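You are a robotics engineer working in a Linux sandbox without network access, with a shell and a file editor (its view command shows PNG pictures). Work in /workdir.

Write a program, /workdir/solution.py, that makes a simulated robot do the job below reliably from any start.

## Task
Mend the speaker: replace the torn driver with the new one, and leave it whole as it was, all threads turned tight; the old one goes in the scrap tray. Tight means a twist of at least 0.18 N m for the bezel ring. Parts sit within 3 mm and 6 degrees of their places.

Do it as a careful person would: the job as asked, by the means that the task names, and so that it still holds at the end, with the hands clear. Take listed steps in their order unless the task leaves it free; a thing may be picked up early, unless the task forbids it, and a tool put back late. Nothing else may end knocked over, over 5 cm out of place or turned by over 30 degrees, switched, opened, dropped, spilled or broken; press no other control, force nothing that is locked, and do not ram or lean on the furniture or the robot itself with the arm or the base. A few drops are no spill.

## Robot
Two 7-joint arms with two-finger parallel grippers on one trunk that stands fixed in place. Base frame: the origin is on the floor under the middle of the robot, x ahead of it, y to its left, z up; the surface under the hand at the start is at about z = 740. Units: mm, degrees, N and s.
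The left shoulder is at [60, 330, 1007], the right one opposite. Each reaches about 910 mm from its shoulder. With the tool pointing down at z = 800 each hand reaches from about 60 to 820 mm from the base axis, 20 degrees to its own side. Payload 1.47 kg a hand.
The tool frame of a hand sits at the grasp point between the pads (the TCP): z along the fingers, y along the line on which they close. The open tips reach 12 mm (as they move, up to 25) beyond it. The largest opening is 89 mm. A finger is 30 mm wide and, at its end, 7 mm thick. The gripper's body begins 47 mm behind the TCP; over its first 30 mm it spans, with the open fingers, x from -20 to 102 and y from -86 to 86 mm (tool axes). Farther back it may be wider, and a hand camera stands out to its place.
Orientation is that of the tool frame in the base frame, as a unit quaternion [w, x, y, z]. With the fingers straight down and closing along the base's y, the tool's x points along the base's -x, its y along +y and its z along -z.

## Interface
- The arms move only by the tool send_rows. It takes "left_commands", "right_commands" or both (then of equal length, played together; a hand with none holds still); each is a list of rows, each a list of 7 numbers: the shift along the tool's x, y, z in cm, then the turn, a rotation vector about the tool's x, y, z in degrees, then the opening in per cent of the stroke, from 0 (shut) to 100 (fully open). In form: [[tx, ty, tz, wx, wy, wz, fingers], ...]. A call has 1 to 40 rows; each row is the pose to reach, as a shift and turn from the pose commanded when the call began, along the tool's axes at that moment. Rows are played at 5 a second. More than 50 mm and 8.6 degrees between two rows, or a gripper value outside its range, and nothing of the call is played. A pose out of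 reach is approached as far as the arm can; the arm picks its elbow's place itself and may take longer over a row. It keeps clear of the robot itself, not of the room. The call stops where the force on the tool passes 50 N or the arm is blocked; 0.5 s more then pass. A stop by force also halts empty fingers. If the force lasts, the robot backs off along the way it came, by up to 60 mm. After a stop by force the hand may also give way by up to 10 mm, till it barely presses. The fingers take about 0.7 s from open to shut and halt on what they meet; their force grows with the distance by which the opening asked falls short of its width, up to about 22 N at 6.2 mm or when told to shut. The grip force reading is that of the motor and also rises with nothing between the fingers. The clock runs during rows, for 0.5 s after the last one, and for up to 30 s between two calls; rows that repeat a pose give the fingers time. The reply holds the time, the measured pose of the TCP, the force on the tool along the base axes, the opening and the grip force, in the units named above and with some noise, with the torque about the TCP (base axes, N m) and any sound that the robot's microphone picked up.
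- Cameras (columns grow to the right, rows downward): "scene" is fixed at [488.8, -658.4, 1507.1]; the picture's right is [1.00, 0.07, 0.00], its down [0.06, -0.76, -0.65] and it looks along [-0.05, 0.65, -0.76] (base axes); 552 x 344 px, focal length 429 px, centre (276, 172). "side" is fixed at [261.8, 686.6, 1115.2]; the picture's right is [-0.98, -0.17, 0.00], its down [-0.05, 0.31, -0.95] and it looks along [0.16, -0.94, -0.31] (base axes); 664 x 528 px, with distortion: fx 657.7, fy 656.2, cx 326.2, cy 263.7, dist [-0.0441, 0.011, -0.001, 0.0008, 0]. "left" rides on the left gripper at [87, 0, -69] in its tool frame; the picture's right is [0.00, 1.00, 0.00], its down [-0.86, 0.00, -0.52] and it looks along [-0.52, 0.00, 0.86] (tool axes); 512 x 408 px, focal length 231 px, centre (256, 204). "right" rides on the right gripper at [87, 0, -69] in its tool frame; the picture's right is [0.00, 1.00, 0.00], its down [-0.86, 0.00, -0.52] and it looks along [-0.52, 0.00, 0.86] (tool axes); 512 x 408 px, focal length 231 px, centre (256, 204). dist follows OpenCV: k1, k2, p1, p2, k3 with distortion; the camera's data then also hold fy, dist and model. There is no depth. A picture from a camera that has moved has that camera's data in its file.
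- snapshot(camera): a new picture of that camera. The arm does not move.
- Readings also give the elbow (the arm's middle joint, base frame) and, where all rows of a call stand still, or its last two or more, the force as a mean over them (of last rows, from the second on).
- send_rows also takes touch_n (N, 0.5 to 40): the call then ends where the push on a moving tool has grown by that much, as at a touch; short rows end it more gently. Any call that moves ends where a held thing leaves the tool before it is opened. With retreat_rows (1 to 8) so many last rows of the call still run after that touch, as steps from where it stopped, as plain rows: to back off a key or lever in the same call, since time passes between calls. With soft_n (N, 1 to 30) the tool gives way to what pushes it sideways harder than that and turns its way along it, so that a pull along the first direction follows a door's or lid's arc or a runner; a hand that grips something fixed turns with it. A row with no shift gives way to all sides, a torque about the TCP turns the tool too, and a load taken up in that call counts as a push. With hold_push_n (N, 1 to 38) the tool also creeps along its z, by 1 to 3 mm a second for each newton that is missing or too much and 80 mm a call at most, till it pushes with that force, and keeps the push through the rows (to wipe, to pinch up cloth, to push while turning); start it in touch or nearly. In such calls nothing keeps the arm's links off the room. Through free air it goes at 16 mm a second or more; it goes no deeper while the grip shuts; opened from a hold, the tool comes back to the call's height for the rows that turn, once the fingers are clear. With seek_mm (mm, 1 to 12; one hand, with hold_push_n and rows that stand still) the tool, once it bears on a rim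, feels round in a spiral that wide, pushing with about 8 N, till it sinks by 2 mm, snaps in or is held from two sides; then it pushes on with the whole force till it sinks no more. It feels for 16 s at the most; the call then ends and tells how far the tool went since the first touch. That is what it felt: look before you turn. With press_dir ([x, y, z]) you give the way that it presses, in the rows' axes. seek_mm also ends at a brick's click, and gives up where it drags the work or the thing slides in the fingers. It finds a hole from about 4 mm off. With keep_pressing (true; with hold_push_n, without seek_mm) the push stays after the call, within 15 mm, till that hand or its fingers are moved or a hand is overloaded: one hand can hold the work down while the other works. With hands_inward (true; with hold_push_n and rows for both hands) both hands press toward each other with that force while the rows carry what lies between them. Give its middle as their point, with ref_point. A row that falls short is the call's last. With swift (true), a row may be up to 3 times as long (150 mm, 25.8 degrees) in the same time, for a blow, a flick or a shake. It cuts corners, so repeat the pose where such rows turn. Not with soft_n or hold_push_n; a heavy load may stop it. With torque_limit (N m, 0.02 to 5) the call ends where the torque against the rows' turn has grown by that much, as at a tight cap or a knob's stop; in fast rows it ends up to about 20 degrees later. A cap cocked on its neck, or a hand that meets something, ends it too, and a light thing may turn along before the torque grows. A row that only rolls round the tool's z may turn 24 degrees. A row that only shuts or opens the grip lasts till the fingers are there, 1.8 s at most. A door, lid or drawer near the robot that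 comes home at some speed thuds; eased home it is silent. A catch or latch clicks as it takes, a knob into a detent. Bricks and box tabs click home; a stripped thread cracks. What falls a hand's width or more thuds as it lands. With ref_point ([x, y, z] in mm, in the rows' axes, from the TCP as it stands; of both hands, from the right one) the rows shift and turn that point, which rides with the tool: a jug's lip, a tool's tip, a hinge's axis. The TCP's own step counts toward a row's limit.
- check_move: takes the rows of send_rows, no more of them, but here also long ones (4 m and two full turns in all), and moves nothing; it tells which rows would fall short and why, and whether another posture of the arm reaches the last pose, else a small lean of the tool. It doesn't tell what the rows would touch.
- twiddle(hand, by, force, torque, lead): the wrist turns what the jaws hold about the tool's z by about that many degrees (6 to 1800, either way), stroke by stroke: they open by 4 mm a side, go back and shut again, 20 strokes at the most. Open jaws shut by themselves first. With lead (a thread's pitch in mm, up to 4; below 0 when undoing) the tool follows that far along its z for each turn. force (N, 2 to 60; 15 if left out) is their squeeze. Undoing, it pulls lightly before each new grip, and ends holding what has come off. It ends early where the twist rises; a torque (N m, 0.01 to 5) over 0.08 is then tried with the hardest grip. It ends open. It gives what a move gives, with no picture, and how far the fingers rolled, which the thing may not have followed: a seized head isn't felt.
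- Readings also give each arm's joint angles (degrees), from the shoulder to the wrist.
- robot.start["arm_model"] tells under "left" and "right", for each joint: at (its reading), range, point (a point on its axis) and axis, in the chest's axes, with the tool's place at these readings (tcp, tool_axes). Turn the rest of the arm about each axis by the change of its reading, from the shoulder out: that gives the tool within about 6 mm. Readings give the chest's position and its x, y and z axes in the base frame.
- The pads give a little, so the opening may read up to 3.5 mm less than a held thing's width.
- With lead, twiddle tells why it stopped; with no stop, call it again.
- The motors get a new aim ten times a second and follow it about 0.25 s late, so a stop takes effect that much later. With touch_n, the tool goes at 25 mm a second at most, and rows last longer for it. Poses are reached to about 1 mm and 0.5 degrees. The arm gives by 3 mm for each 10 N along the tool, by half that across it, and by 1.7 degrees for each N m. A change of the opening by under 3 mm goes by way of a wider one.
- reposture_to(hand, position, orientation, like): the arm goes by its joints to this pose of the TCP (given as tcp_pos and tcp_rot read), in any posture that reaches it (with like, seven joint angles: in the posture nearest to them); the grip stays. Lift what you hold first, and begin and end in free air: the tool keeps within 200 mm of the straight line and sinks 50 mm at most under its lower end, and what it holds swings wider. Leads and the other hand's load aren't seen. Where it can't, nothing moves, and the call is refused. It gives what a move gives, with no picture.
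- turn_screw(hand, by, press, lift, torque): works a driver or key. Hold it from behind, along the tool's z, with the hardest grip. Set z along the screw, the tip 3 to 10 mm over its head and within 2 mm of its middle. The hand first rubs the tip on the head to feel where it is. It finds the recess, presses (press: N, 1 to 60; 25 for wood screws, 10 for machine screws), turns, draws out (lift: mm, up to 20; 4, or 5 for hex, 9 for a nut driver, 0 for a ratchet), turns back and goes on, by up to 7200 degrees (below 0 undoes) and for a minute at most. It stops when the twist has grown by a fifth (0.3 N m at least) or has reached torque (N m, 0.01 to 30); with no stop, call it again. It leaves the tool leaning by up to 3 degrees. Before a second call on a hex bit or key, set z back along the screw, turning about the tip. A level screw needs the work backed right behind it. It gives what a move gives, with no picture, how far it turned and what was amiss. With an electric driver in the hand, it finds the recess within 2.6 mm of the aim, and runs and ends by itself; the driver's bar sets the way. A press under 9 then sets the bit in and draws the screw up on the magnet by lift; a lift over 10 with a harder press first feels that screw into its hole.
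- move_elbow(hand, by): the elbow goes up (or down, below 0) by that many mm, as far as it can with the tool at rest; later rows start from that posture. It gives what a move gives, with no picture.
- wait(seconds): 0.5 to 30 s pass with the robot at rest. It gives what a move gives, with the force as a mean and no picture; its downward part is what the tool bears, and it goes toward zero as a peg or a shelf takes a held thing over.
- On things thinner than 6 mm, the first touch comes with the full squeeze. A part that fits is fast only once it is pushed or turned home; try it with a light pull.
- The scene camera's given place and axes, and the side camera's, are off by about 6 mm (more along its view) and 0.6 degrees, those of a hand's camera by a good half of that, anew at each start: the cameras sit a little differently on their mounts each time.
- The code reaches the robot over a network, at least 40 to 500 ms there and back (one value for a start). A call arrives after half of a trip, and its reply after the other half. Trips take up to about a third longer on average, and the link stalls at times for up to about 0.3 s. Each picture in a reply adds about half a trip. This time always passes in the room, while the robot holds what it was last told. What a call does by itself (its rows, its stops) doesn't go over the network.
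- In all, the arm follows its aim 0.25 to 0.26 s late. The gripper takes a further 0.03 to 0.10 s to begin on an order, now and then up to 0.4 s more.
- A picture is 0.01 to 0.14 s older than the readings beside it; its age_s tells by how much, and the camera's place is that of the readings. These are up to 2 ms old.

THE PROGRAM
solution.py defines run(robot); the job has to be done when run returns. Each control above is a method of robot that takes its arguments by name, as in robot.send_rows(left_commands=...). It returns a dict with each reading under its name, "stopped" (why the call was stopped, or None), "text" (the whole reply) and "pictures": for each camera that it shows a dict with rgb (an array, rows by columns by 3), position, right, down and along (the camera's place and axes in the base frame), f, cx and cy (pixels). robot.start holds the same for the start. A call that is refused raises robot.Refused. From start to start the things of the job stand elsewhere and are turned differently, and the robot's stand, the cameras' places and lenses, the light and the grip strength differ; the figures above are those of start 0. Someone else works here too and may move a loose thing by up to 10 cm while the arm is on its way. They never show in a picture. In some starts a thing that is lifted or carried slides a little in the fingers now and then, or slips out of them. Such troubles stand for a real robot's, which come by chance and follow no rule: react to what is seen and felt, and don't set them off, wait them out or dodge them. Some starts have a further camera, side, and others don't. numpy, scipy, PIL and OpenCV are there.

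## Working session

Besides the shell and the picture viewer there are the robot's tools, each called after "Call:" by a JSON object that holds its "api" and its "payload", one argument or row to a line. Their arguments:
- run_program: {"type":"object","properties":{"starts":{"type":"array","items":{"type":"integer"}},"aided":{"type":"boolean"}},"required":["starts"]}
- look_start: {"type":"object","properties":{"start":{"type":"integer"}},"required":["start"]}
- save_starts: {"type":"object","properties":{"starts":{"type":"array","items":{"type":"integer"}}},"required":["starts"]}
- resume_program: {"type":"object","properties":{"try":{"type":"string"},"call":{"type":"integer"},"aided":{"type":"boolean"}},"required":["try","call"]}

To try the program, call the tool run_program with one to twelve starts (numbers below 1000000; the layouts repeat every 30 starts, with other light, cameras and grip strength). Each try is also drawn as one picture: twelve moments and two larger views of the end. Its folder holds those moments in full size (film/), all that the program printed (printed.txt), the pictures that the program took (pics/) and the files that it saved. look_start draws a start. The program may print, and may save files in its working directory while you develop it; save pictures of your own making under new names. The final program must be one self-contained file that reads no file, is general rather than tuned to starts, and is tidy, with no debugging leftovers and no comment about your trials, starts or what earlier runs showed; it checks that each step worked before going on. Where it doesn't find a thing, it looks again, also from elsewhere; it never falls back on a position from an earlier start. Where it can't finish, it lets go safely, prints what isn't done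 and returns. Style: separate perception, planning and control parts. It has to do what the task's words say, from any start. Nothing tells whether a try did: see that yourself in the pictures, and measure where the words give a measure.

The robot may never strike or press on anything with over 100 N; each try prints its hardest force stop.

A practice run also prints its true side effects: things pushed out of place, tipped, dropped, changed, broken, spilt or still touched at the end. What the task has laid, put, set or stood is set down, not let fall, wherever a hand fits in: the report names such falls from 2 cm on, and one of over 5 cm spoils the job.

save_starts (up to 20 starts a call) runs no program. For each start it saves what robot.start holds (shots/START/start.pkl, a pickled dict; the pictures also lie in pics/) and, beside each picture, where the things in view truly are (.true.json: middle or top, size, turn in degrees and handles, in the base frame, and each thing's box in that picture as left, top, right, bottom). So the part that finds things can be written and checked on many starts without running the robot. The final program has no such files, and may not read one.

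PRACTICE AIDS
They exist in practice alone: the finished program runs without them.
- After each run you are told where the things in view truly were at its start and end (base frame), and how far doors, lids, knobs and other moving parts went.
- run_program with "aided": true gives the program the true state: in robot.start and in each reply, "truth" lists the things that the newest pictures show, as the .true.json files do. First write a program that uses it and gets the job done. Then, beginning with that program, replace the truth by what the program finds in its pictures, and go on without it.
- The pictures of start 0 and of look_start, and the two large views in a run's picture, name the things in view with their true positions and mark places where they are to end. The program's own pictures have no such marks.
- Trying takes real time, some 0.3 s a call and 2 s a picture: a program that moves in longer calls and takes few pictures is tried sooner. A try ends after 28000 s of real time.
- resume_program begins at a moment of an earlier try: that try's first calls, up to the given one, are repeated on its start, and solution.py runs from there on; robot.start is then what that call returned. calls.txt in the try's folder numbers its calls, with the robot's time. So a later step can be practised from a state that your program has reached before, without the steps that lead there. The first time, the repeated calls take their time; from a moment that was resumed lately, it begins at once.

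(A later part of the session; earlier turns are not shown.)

```bash
cd /workdir && ls -la . src runs && cat src/00_head.py src/10_models.py
```

```text
.:
total 80
drwxr-xr-x  8 agent agent 4096 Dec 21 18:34 .
drwxr-xr-x 22 root  root  4096 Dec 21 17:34 ..
-rw-r--r--  1 agent agent 1605 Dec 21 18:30 col.py
-rw-r--r--  1 agent agent  521 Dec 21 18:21 data.py
-rw-r--r--  1 agent agent  972 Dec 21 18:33 dev.py
-rw-r--r--  1 agent agent  938 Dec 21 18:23 exp.py
-rw-r--r--  1 agent agent 2410 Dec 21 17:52 lib0.py
-rw-r--r--  1 agent agent 1105 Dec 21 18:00 lib1.py
-rw-r--r--  1 agent agent  803 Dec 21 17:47 mont.py
drwxr-xr-x  2 agent agent 4096 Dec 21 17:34 pics
drwxr-xr-x 15 agent agent 4096 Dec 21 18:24 runs
drwxr-xr-x 32 agent agent 4096 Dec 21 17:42 shots
-rw-r--r--  1 agent agent 5963 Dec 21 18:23 solution.py
drwxr-xr-x  2 agent agent 4096 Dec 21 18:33 src
drwxr-xr-x  3 agent agent 4096 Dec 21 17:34 start0
-rw-r--r--  1 agent agent  901 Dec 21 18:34 t1.py
-rw-r--r--  1 agent agent  263 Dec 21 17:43 truth.py
-rw-r--r--  1 agent agent 2510 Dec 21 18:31 unwrap.py
drwxr-xr-x  2 agent agent 4096 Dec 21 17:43 view

runs:
total 60
drwxr-xr-x 15 agent agent 4096 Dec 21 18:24 .
drwxr-xr-x  8 agent agent 4096 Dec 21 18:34 ..
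drwxr-xr-x  4 agent agent 4096 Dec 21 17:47 003_start0
drwxr-xr-x  4 agent agent 4096 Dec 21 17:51 004_start0
drwxr-xr-x  4 agent agent 4096 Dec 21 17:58 005_start0
drwxr-xr-x  4 agent agent 4096 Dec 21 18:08 006_start0
drwxr-xr-x  4 agent agent 4096 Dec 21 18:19 007_start1
drwxr-xr-x  4 agent agent 4096 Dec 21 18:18 007_start2
drwxr-xr-x  4 agent agent 4096 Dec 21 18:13 007_start3
drwxr-xr-x  4 agent agent 4096 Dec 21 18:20 007_start4
drwxr-xr-x  4 agent agent 4096 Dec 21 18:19 007_start5
drwxr-xr-x  4 agent agent 4096 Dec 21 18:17 007_start6
drwxr-xr-x  4 agent agent 4096 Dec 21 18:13 007_start7
drwxr-xr-x  4 agent agent 4096 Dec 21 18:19 007_start8
drwxr-xr-x  4 agent agent 4096 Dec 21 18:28 008_start6

src:
total 40
drwxr-xr-x 2 agent agent  4096 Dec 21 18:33 .
drwxr-xr-x 8 agent agent  4096 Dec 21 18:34 ..
-rw-r--r-- 1 agent agent  3061 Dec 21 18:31 00_head.py
-rw-r--r-- 1 agent agent  5456 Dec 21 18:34 10_models.py
-rw-r--r-- 1 agent agent 13180 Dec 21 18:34 20_perception.py
-rw-r--r-- 1 agent agent  1510 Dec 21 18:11 dev_rec.py
"""Mend the can speaker: swap its torn driver for the new one.

The program has four parts:
  models      the shapes of the parts, of the holder and of the gripper;
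  perception  finds things in the pictures of the hand cameras;
  planning    chooses hands, grips, free places and paths;
  control     moves the arms, and runs the job with a check after each step.

Units are mm, degrees, N and N m; positions are in the robot's base frame.
"""
import itertools
from dataclasses import dataclass, field

import cv2
import numpy as np
from scipy import ndimage
from scipy.optimize import least_squares
from scipy.spatial.transform import Rotation

UP = np.array([0.0, 0.0, 1.0])


class Trouble(Exception):
    """The job cannot go on."""


def unit(vector):
    vector = np.asarray(vector, float)
    return vector / max(np.linalg.norm(vector), 1e-9)


def at(xy, z):
    return np.array([xy[0], xy[1], z], float)


def apart(a, b):
    """Horizontal distance between two points."""
    return float(np.hypot(a[0] - b[0], a[1] - b[1]))


def heading_vector(heading):
    return np.array([np.cos(np.radians(heading)), np.sin(np.radians(heading)), 0.0])


def turn(rotvec):
    return Rotation.from_rotvec(rotvec, degrees=True).as_matrix()


def rotvec_of(matrix):
    return Rotation.from_matrix(matrix).as_rotvec(degrees=True)


def angle_between(a, b):
    return float(np.degrees(np.arccos(np.clip(unit(a) @ unit(b), -1.0, 1.0))))


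def tool_axes(yaw=0.0, pitch=0.0):
    """Tool orientation. At (0, 0) the fingers point down, close along y and the
    camera is on the robot's side; a positive pitch raises the camera's side."""
    return turn([0, 0, yaw]) @ np.diag([-1.0, 1.0, -1.0]) @ turn([0, pitch, 0])


def yaw_of(axes):
    return float(np.degrees(np.arctan2(-axes[0, 1], axes[1, 1])))


@dataclass
class Frame:
    """A rigid pose: an origin and three axes as columns."""
    origin: np.ndarray
    axes: np.ndarray

    @classmethod
    def along(cls, origin, axis):
        """A frame whose z is `axis`, for things that are round about it."""
        z = unit(axis)
        x = unit(np.cross([0.0, 1.0, 0.0] if abs(z[1]) < 0.9 else [1.0, 0.0, 0.0], z))
        return cls(np.asarray(origin, float), np.column_stack([x, np.cross(z, x), z]))

    @property
    def axis(self):
        return self.axes[:, 2]

    @property
    def tilt(self):
        return angle_between(self.axis, UP)

    def to_world(self, points):
        return np.asarray(points) @ self.axes.T + self.origin

    def to_local(self, points):
        return (np.asarray(points) - self.origin) @ self.axes

    def __matmul__(self, other):
        return Frame(self.to_world(other.origin), self.axes @ other.axes)

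    def inverse(self):
        return Frame(-self.origin @ self.axes, self.axes.T)

    def shifted(self, shift):
        return Frame(self.origin + shift, self.axes)

    def nudged(self, change):
        """Shift and turn about its own origin by six numbers in the parent's axes."""
        return Frame(self.origin + change[:3], turn(change[3:]) @ self.axes)


# =============================================================================
# Models
# =============================================================================

@dataclass(eq=False)
class Part:
    """A thing that is round about its z axis. Its frame sits in the middle of its
    top face; all figures are (radius, height) pairs in that frame."""
    name: str
    section: list               # outline of the solid
    edges: list                 # circles that show as edges
    patches: list               # circles of a known shade: (radius, height, shade)
    rests: tuple = (0.0,)       # tilts at which it can lie on a table
    grip_depth: float = 0.0     # how far the finger tips reach below its top
    solid: np.ndarray = field(init=False)

    CELL = 0.25

    def __post_init__(self):
        outline = np.array(self.section, float)
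        self.radius, self.height = outline[:, 0].max(), -outline[:, 1].min()
        cells = np.zeros((int(self.height / self.CELL) + 3, int(self.radius / self.CELL) + 3), np.uint8)
        cv2.fillPoly(cells, [np.int32(outline * [1, -1] / self.CELL + [0, 1])], 1)
        self.solid = cv2.erode(cells, np.ones((5, 5), np.uint8)).astype(bool)

    def contains(self, points):
        column = (np.hypot(points[..., 0], points[..., 1]) / self.CELL).astype(int)
        row = (1 - points[..., 2] / self.CELL).astype(int)
        return self.solid[row.clip(0, self.solid.shape[0] - 1), column.clip(0, self.solid.shape[1] - 1)]

    def crossed(self, points, eye, start=1.5):
        """Whether the line from each point toward the eye runs through the solid."""
        way = eye - points
        steps = np.arange(start, 2.2 * self.radius, 1.5)[:, None]
        return self.contains(points[..., None, :] + steps * way[..., None, :]).any(-1)

    def underside(self, tilt):
        """How far its lowest point lies below the middle of its top face."""
        sine, cosine = np.sin(np.radians(tilt)), np.cos(np.radians(tilt))
        return max(r * sine - h * cosine for r, h in self.section)

    def middle(self, pose):
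        return pose.origin - pose.axis * self.height / 2

    def resting(self, xy, floor, tilt=0.0, heading=0.0):
        """Its pose with its middle over xy, lying on a level surface."""
        axis = np.cos(np.radians(tilt)) * UP + np.sin(np.radians(tilt)) * heading_vector(heading)
        return Frame.along(at(xy + axis[:2] * self.height / 2, floor + self.underside(tilt)), axis)


def circle(radius, height, count):
    angles = 2 * np.pi * (np.arange(count) + 0.5) / count
    return np.column_stack([radius * np.cos(angles), radius * np.sin(angles), np.full(count, height)])


def driver_model(name, cone):
    return Part(
        name,
        section=[(0, -8), (6, -9), (17, -1.5), (21, -0.5), (24, 0), (24, -7), (21, -8), (13, -18),
                 (15, -19), (15, -28), (0, -28)],
        edges=[(16.8, -1.5), (23.6, -0.3), (23.8, -7.0), (15.0, -27.5)],
        patches=[(20.5, 0.5, "black"), (24.3, -3.5, "black"), (15.3, -24, "black"), (8, -28.3, "black"),
                 (2.5, -5, "black"), (13.5, -3, cone), (10, -5.5, cone)],
        rests=(0.0, 67.0, 180.0), grip_depth=6.5)


NEW_DRIVER = driver_model("new driver", "pale")
TORN_DRIVER = driver_model("torn driver", "dull")
GRILLE = Part(
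    "grille",
    section=[(0, 0), (24, 0), (24, -8), (22, -8), (22, -2), (0, -2)],
    edges=[(23.5, -0.3), (23.9, -7.8)],
    patches=[(21, 0.3, "grey"), (14, 0.3, "grey"), (6, 0.3, "grey"), (24.3, -4, "grey"),
             (18, -2.3, "grey"), (8, -2.3, "grey")],
    rests=(0.0, 180.0), grip_depth=6.8)
RING = Part(
    "bezel ring",
    section=[(21, 0), (29.5, 0), (29.5, -30), (25.5, -30), (25.5, -3), (21, -3)],
    edges=[(29.0, -0.4), (21.2, -0.2), (29.3, -29.7), (25.6, -30.0)],
    patches=[(23.5, 0.3, "grey"), (27, 0.3, "grey"), (27.5, -30.3, "grey"), (29.8, -22, "plain")],
    rests=(0.0, 90.0, 180.0), grip_depth=23.0)
SPEAKER = Part(
    "speaker",
    section=[(0, -3), (21, -3), (21, 0), (29.5, 0), (29.5, -30), (32, -32), (32, -85), (0, -85)],
    edges=RING.edges[:2],
    patches=[(23.5, 0.3, "grey"), (27, 0.3, "grey"), (12, -2.7, "grey"), (32.3, -36, "teal"),
             (32.3, -48, "teal")])

# Heights over the table.
NOMINAL_TABLE = 740.0
SPEAKER_TOP = 95.0
SEATS = {NEW_DRIVER: 84.0, TORN_DRIVER: 84.0, GRILLE: 92.0, RING: SPEAKER_TOP}   # of the parts' tops
NECK_TOP = 76.0
RING_RISE = 6.0             # the ring's top lies this much higher at the start of its thread
THREAD_PITCH = 2.0
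TRAY_SIZE, TRAY_RIM, TRAY_FLOOR = (130.0, 110.0), 25.0, 4.0

# The gripper, in its tool frame.
STROKE = 88.9
FINGER_HALF_WIDTH = 15.0


def tip_reach(width):
    """How far the finger tips reach beyond the TCP at an opening."""
    return float(np.interp(width, [0, 35, 48, 53, 62, 76, 89], [24.5, 24.6, 23.3, 22.5, 20.7, 17.0, 12.5]))


def finger_boxes(width):
    """Boxes (low corner, high corner) round the pads and the links behind them."""
    tip, inner = tip_reach(width), width / 2
    one_side = [((-FINGER_HALF_WIDTH, inner, tip - 12), (FINGER_HALF_WIDTH, inner + 8, tip)),
                ((-FINGER_HALF_WIDTH, inner, tip - 38), (FINGER_HALF_WIDTH, inner + 14, tip - 12)),
                ((-18, inner - 2, -47), (18, inner + 34, tip - 38))]
    other_side = [((a[0], -b[1], a[2]), (b[0], -a[1], b[2])) for a, b in one_side]
    return np.array(one_side + other_side, float)
```

```bash
cd /workdir && cat src/20_perception.py
```

```text
# =============================================================================
# Perception
# =============================================================================

def ramp(values, low, high):
    return np.clip((values - low) / (high - low), 0.0, 1.0)


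def log_colours(rgb):
    """Log brightness and warmth (red against blue) of each pixel."""
    logs = np.log(cv2.GaussianBlur(rgb.astype(np.float32), (0, 0), 0.9) + 4.0)
    return logs.mean(2), logs[..., 0] - logs[..., 2]


def table_warmth(rgb):
    """The warmth of the beige table, which fills much of a hand camera's picture."""
    light, warmth = log_colours(rgb)
    upper = slice(0, int(0.6 * rgb.shape[0]))
    bright = warmth[upper][light[upper] > np.median(light[upper]) - 0.3]
    counts, bins = np.histogram(bright, np.arange(-0.2, 0.8, 0.01))
    return float(bins[ndimage.gaussian_filter1d(counts.astype(float), 2.0).argmax()] + 0.005)


class View:
    """A picture of a hand camera, with its shades told apart against the table's."""

    def __init__(self, picture, tool, width, mount, warmth_of_table):
        self.tool, self.width = tool, width
        axes = np.column_stack([picture["right"], picture["down"], picture["along"]])
        self.given = Frame(np.array(picture["position"], float), Rotation.from_matrix(axes).as_matrix())
        self.remount(mount)
        self.focal = np.array([picture["f"], picture.get("fy", picture["f"])])
        self.centre = np.array([picture["cx"], picture["cy"]]) - 0.5
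        rgb = np.asarray(picture["rgb"]).astype(np.float32)
        if np.any(picture.get("dist", 0.0)):
            lens = np.array([[self.focal[0], 0, self.centre[0]], [0, self.focal[1], self.centre[1]], [0, 0, 1]])
            rgb = cv2.undistort(rgb, lens, np.array(picture["dist"], float))
        self.size = np.array(rgb.shape[1::-1])
        self._sort_shades(rgb, warmth_of_table)

    def _sort_shades(self, rgb, warmth_of_table):
        light, warmth = log_colours(rgb)
        warmth = warmth - warmth_of_table
        beige = (np.abs(warmth) < 0.09) & (light > np.percentile(light, 90) - 1.0)
        usual = np.median(light[beige]) if beige.sum() > 500 else np.percentile(light, 75)
        share = cv2.blur(beige.astype(np.float32), (81, 81))
        nearby = (cv2.blur(np.float32(light * beige), (81, 81)) + 0.03 * usual) / (share + 0.03)
        light = light - nearby
        teal, yellow = ramp(-warmth, 0.65, 1.0), ramp(warmth, 0.35, 0.6)
        dark = ramp(-light, 0.85, 1.3)
        neutral = ramp(-warmth, 0.07, 0.19) * (1 - teal)
        self.shades = {
            "teal": teal,
            "yellow": yellow * (1 - ramp(-light, 1.3, 1.8)),
            "black": ramp(-light, 0.65, 1.15) * (1 - teal),
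            "grey": neutral * (1 - dark),
            "pale": neutral * ramp(light, -0.75, -0.35),
            "dull": ramp(-light, 0.3, 0.7) * ramp(warmth, -0.12, 0.05),
            "plain": (1 - neutral) * (1 - dark) * (1 - teal) * (1 - ramp(warmth, 0.2, 0.4)),
        }
        tint = rgb[..., 0] - np.exp(warmth_of_table) * rgb[..., 2]
        self.contrast = np.float32(np.dstack([rgb.mean(2), 2.0 * tint]) / np.exp(nearby)[..., None])

    def remount(self, mount):
        """Correct the camera's given place by a shift and a turn in its own axes."""
        self.camera = self.given @ Frame(np.array(mount[:3]), turn(mount[3:]))

    def project(self, points):
        local = self.camera.to_local(points)
        return self.focal * local[..., :2] / np.maximum(local[..., 2:], 1.0) + self.centre

    def on_level(self, pixels, z):
        """Where the rays through these pixels meet a level plane."""
        flat = (np.asarray(pixels, float) - self.centre) / self.focal
        rays = np.concatenate([flat, np.ones_like(flat[..., :1])], -1) @ self.camera.axes.T
        return self.camera.origin + rays * (z - self.camera.origin[2]) / np.minimum(rays[..., 2:], -1e-3)

    def shows(self, points):
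        """Whether points lie in the picture and not behind the hand's own gripper."""
        pixels = self.project(points)
        inside = ((pixels > 3) & (pixels < self.size - 4)).all(-1) & (pixels[..., 1] < 0.87 * self.size[1])
        eye = self.tool.to_local(self.camera.origin)
        way = self.tool.to_local(points) - eye
        way[np.abs(way) < 1e-6] = 1e-6
        for low, high in finger_boxes(self.width + 1.0):
            first, second = (low - eye) / way, (high - eye) / way
            enter, leave = np.minimum(first, second).max(-1), np.maximum(first, second).min(-1)
            inside &= ~((enter < leave) & (enter < 1.0) & (leave > 0.0))
        return inside

    def shade(self, name, points):
        pixels = np.rint(self.project(points)).astype(int).clip(0, self.size - 1)
        return self.shades[name][pixels[..., 1], pixels[..., 0]]

    def contrast_at(self, pixels):
        flat = np.float32(pixels).reshape(-1, pixels.shape[-2], 2)
        values = cv2.remap(self.contrast, flat[..., 0], flat[..., 1], cv2.INTER_CUBIC,
                           borderMode=cv2.BORDER_REPLICATE)
        return values.reshape(*pixels.shape[:-1], 2)


def shade_scores(part, views, pose, shifts=np.zeros((1, 3)), on_table=True):
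    """How well the part's shades (and the bare table round it) match the pictures,
    from 0 to 1, for the pose moved by each of the shifts."""
    scores, weight = np.zeros(len(shifts)), 0.0
    halo = np.vstack([circle(part.radius + 4, 1, 16), circle(part.radius + 4, -0.3 * part.height, 16)])
    for view in views:
        eye = pose.to_local(view.camera.origin)
        groups = {}
        for radius, height, shade in part.patches:
            points = circle(radius, height, 16)
            groups.setdefault(shade, []).append(points[~part.crossed(points, eye)])
        groups = [(shade, np.vstack(points), 1.0) for shade, points in groups.items()]
        if on_table:
            groups.append(("plain", halo[~part.crossed(halo, eye, start=-2.2 * part.radius)], 0.6))
        for shade, points, importance in groups:
            points = pose.to_world(points)
            points = points[view.shows(points)]
            if len(points) >= 4:
                importance *= min(1.0, len(points) / 12)
                scores += importance * view.shade(shade, points + shifts[:, None]).mean(1)
                weight += importance
    return scores / max(weight, 1.2)


@dataclass
class Marks:
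    """Edges seen along short arcs of a part's circles in one view."""
    view: View
    points: np.ndarray      # the arcs' middles in the part's frame
    normals: np.ndarray     # across the edge, in the picture
    pixels: np.ndarray      # where the edge was seen
    weights: np.ndarray
    expected: int           # arcs that should be in sight

    def misses(self, pose):
        return ((self.view.project(pose.to_world(self.points)) - self.pixels) * self.normals).sum(1)


def mark_edges(part, view, pose, reach):
    """Look for the part's edges within `reach` pixels of where the pose puts them."""
    arcs, per_arc, step = 24, 5, 0.5
    points = np.stack([circle(r, h, arcs * per_arc) for r, h in part.edges])
    pixels = view.project(pose.to_world(points))
    tangents = np.roll(pixels, -1, 1) - np.roll(pixels, 1, 1)
    normals = tangents[..., ::-1] * [1, -1] / (np.linalg.norm(tangents, axis=-1, keepdims=True) + 1e-9)
    points, pixels, normals = (a.reshape(-1, per_arc, a.shape[-1]) for a in (points, pixels, normals))
    seen = ~part.crossed(points[:, ::2], pose.to_local(view.camera.origin)).any(1)
    seen &= view.shows(pose.to_world(points[:, ::2])).all(1)
    points, pixels, normals = points[seen], pixels[seen], normals[seen]
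    if not seen.any():
        return Marks(view, np.zeros((0, 3)), np.zeros((0, 2)), np.zeros((0, 2)), np.zeros(0), 0)
    offsets = np.arange(-reach - 2.0, reach + 2.01, step)
    profiles = view.contrast_at(pixels[:, :, None] + offsets[:, None] * normals[:, :, None]).mean(1)
    slopes = np.linalg.norm(ndimage.gaussian_filter1d(profiles, 1.2, axis=1, order=1, mode="nearest"), axis=2) / step
    peaks = (slopes >= np.roll(slopes, 1, 1)) & (slopes >= np.roll(slopes, -1, 1)) & (np.abs(offsets) <= reach)
    best = (peaks * np.sqrt(slopes) * np.exp(-0.5 * (offsets / reach) ** 2)).argmax(1).clip(1, len(offsets) - 2)
    rows = np.arange(len(best))
    before, peak, after = slopes[rows, best - 1], slopes[rows, best], slopes[rows, best + 1]
    offset = offsets[best] + step * np.clip(0.5 * (after - before) / (2 * peak - before - after + 1e-9), -1, 1)
    weights = ramp(peak, 0.02, 0.09) * peaks[rows, best]
    middle = per_arc // 2
    return Marks(view, points[:, middle], normals[:, middle],
                 pixels[:, middle] + offset[:, None] * normals[:, middle], weights, len(best))


PIXEL_NOISE = 0.3


def robust(misses):
    """Residuals whose squares grow only slowly for outliers."""
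    return np.sign(misses) * np.sqrt(4.0 * np.log1p((misses / PIXEL_NOISE) ** 2 / 4.0))


def edge_support(marks, pose):
    """The share of the arcs in sight that have an edge right where they should."""
    hits = sum((m.weights * (np.abs(m.misses(pose)) < 0.9)).sum() for m in marks)
    return hits / max(sum(m.expected for m in marks), 16 * len(marks))


@dataclass
class Sighting:
    pose: Frame
    edges: float
    shades: float

    @property
    def score(self):
        return self.edges + self.shades


def fit_pose(part, views, guess, leeway, axes=np.eye(3), reaches=(4.0, 2.5, 1.5), on_table=True):
    """Fit the part's circles to the edges in the views. `leeway` says how far the
    guess may be off along and about `axes`: three shifts, then three turns."""
    def moved(change):
        scaled = change * leeway
        return guess.nudged(np.concatenate([axes @ scaled[:3], axes @ scaled[3:]]))

    def residuals(change):
        pose = moved(change)
        return np.concatenate([change] + [m.weights * robust(m.misses(pose)) for m in marks])

    change = np.zeros(6)
    for reach in reaches:
        marks = [mark_edges(part, view, moved(change), reach) for view in views]
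        change = least_squares(residuals, change, method="lm", xtol=1e-3, ftol=1e-3).x
    pose = moved(change)
    return Sighting(pose, edge_support(marks, pose), shade_scores(part, views, pose, on_table=on_table)[0])


def grid(middle, span, step):
    """Level points within `span` of a middle."""
    line = np.arange(-span, span + 0.1, step)
    x, y = (a.ravel() for a in np.meshgrid(line, line))
    return np.column_stack([x, y, 0 * x])[np.hypot(x, y) <= span + 0.1] + middle


def best_shift(part, views, pose, span, step, on_table=True):
    """The pose, moved on the level to where the part's shades match best."""
    shifts = grid(np.zeros(3), span, step)
    return pose.shifted(shifts[shade_scores(part, views, pose, shifts, on_table).argmax()])


UPRIGHT = np.array([8.0, 8.0, 0.4, 0.3, 0.3, 0.01])
UPRIGHT_AT_ANY_HEIGHT = np.array([10.0, 10.0, 12.0, 0.3, 0.3, 0.01])


def find_speaker(views, table):
    """The top of the whole speaker: a steel ring over a teal can. The leaflet has
    teal pictures too, but they don't match the shape from every side."""
    sightings = []
    for view in views:
        count, _, sizes, middles = cv2.connectedComponentsWithStats(np.uint8(view.shades["teal"] > 0.5))
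        for blob in sorted(range(1, count), key=lambda k: -sizes[k, cv2.CC_STAT_AREA])[:5]:
            guess = Frame.along(at(view.on_level(middles[blob], table + 50), table + SPEAKER_TOP), UP)
            guess = best_shift(SPEAKER, views, guess, 60, 3, on_table=False)
            sightings.append(fit_pose(SPEAKER, views, guess, UPRIGHT_AT_ANY_HEIGHT, on_table=False))
    best = max(sightings, key=lambda s: s.edges + 3 * s.shades, default=None)
    return best if best and best.shades > 0.7 else None


MOUNT_LEEWAY = np.array([4.0, 4.0, 8.0, 0.3, 0.3, 0.3])


def calibrate(views, top):
    """From views of the speaker's ring all round, solve for the camera's seat on the
    hand and for the ring's top together. Returns (mount, top, edge support)."""
    def state(change):
        for view in views:
            view.remount(change[:6] * MOUNT_LEEWAY)
        return Frame.along(top + 10.0 * change[6:], UP)

    def residuals(change, shape):
        pose = state(change)
        return np.concatenate([change] + [m.weights * shape(m.misses(pose)) for m in marks])

    change, marks = np.zeros(9), []
    for view in views:
        guesses = [best_shift(SPEAKER, [view], state(change).shifted(dz * UP), 24, 1.5, False) for dz in (-8, 0, 8)]
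        alone = max((fit_pose(SPEAKER, [view], g, UPRIGHT_AT_ANY_HEIGHT, on_table=False) for g in guesses),
                    key=lambda s: s.score)
        marks.append(mark_edges(SPEAKER, view, alone.pose, 1.5))
    change = least_squares(residuals, change, args=(lambda misses: misses,), loss="soft_l1").x
    for reach in (2.5, 1.5):
        pose = state(change)
        marks = [mark_edges(SPEAKER, view, pose, reach) for view in views]
        change = least_squares(residuals, change, args=(robust,), method="lm").x
    pose = state(change)
    return change[:6] * MOUNT_LEEWAY, pose.origin, min(edge_support([m], pose) for m in marks)
```

```bash
cd /workdir && cat src/dev_rec.py dev.py data.py mont.py truth.py t1.py
```

```text
# ---- development recorder (not part of the final program) ----
import pickle as _pickle, cv2 as _cv2
class Recorder:
    def __init__(s, robot):
        s.robot, s.start, s.Refused = robot, robot.start, robot.Refused
        s.shots, s.last, s.tag, s.truth, s.n = [], robot.start, 'start', {}, 0
        s._truth(robot.start)
    def _truth(s, r):
        t = r.get('truth')
        s.seen = {}
        if t:
            s.seen = {x['name']: x for x in (t if isinstance(t, list) else t['things'])}
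            s.truth.update(s.seen)
    def __getattr__(s, name):
        f = getattr(s.robot, name)
        def call(**kw):
            s.n += 1
            r = f(**kw)
            if name == 'snapshot':
                s._truth(r)
                for cam, p in r['pictures'].items():
                    q = dict(p); q['rgb'] = _cv2.imencode('.png', p['rgb'])[1].tobytes()
                    s.shots.append(dict(n=s.n, tag=s.tag, cam=cam, pic=q, truth=dict(s.seen),
                        state={k: v for k, v in s.last.items() if k not in ('pictures', 'text', 'truth', 'arm_model')}))
            elif 'time_s' in r:
                s.last = r
                if r['stopped'] and 'changed by as much' not in r['stopped']: print('   [%d %s] STOP' % (s.n, name), r['stopped'][:200])
                for k in r:
                    if 'sound' in k or 'heard' in k: print('   [%d] SOUND' % s.n, k, r[k])
            return r
        return call
    def save(s): _pickle.dump(s.shots, open('shots.pkl', 'wb'))
import glob
for _f in sorted(glob.glob('/workdir/src/[0-3]*.py')): exec(compile(open(_f).read(),_f,'exec'))
from data import shots
from mont import mont
from truth import truth,start
import pickle
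PARTS={'bezel ring':RING,'round grille':GRILLE,'driver':NEW_DRIVER,'torn driver':TORN_DRIVER}
def mkview(s,mount,w): return View(s['pic'],Frame(s['p'],s['R']),s['state'][s['cam']+'_gripper_width'],mount,w)
def draw(view,rgb,items,scale=2,half=70,gain=1.3):
    c=view.project(items[0][1].origin); x0,y0=c-half
    M=np.float32([[scale,0,-x0*scale],[0,scale,-y0*scale]])
    im=cv2.warpAffine(np.clip(rgb*gain,0,255).astype(np.uint8),M,(int(2*half*scale),)*2,flags=cv2.INTER_CUBIC)
    for part,pose in items:
        m=mark_edges(part,view,pose,1.5)
        for p,w in zip(view.project(pose.to_world(m.points)),m.weights*(np.abs(m.misses(pose))<.9)):
            cv2.circle(im,tuple(np.int32(np.round((p-[x0,y0])*scale))),1,(0,255,0) if w>.5 else (255,0,0),-1)
    return im
import pickle,cv2,numpy as np,glob
from scipy.spatial.transform import Rotation as Rot
np.set_printoptions(precision=2,suppress=True,linewidth=160)
def shots(run):
    S=pickle.load(open(f'/workdir/runs/{run}/shots.pkl','rb'))
    for s in S:
        s['pic']['rgb']=cv2.imdecode(np.frombuffer(s['pic']['rgb'],np.uint8),1)
        h=s['cam']
        if h in('left','right'):
            w,x,y,z=s['state'][h+'_tcp_rot']; s['R']=Rot.from_quat([x,y,z,w]).as_matrix(); s['p']=np.array(s['state'][h+'_tcp_pos'])
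    return S
import sys,pickle,numpy as np
from PIL import Image
def load(f):
    if f.endswith('.pkl'):
        r=pickle.load(open(f,'rb')); return Image.fromarray(list(r['pictures'].values())[0]['rgb'])
    return Image.open(f).convert('RGB')
def mont(files,out='view/a.png',cols=3,scale=1.0,crop=None):
    ims=[load(f) if isinstance(f,str) else (Image.fromarray(f) if isinstance(f,np.ndarray) else f) for f in files]
    if crop: ims=[i.crop(crop) for i in ims]
    ims=[i.resize((int(i.width*scale),int(i.height*scale)),Image.LANCZOS) for i in ims]
    w=max(i.width for i in ims);h=max(i.height for i in ims)
    M=Image.new('RGB',(w*min(cols,len(ims)),h*((len(ims)+cols-1)//cols)))
    for k,i in enumerate(ims): M.paste(i,((k%cols)*w,(k//cols)*h))
    M.save(out if out.startswith('/') else '/workdir/'+out)
import json,glob,pickle
def truth(s):
    T={}
    for f in glob.glob(f'/workdir/shots/{s}/pics/*.true.json'):
        for t in json.load(open(f))['things']: T[t['name']]=t
    return T
def start(s): return pickle.load(open(f'/workdir/shots/{s}/start.pkl','rb'))
exec(open('dev.py').read())
import time
for s in range(30):
  d=start(s); V=[]
  for h in('left','right'):
    P=d['pictures'][h]; x=d[h+'_tcp_rot']
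    V.append(View(P,Frame(np.array(d[h+'_tcp_pos']),Rotation.from_quat([*x[1:],x[0]]).as_matrix()),88.9,np.zeros(6),table_warmth(P['rgb'])))
  r=find_speaker(V,740)
  print(s,None if r is None else (np.round(r.pose.origin-truth(s)['bezel ring']['centre']-[0,0,15]),round(r.edges,2),round(r.shades,2)),end='; ')
print()
C={}
for run in [f'007_start{k}' for k in (1,2,4,5,6,8)]:
  S=shots(run)
  for h in('left','right'):
    w=table_warmth([s for s in S if s['cam']==h][0]['pic']['rgb']); cal=[s for s in S if s['cam']==h and s['tag']=='cal']
    c=np.array(cal[0]['truth']['bezel ring']['centre'])+[0,0,15.]
    t=time.time(); m,top,q=calibrate([mkview(s,np.zeros(6),w) for s in cal],c+[5,-5,0]); print(run,h,m,top-c,round(q,2),round(time.time()-t,1))
```

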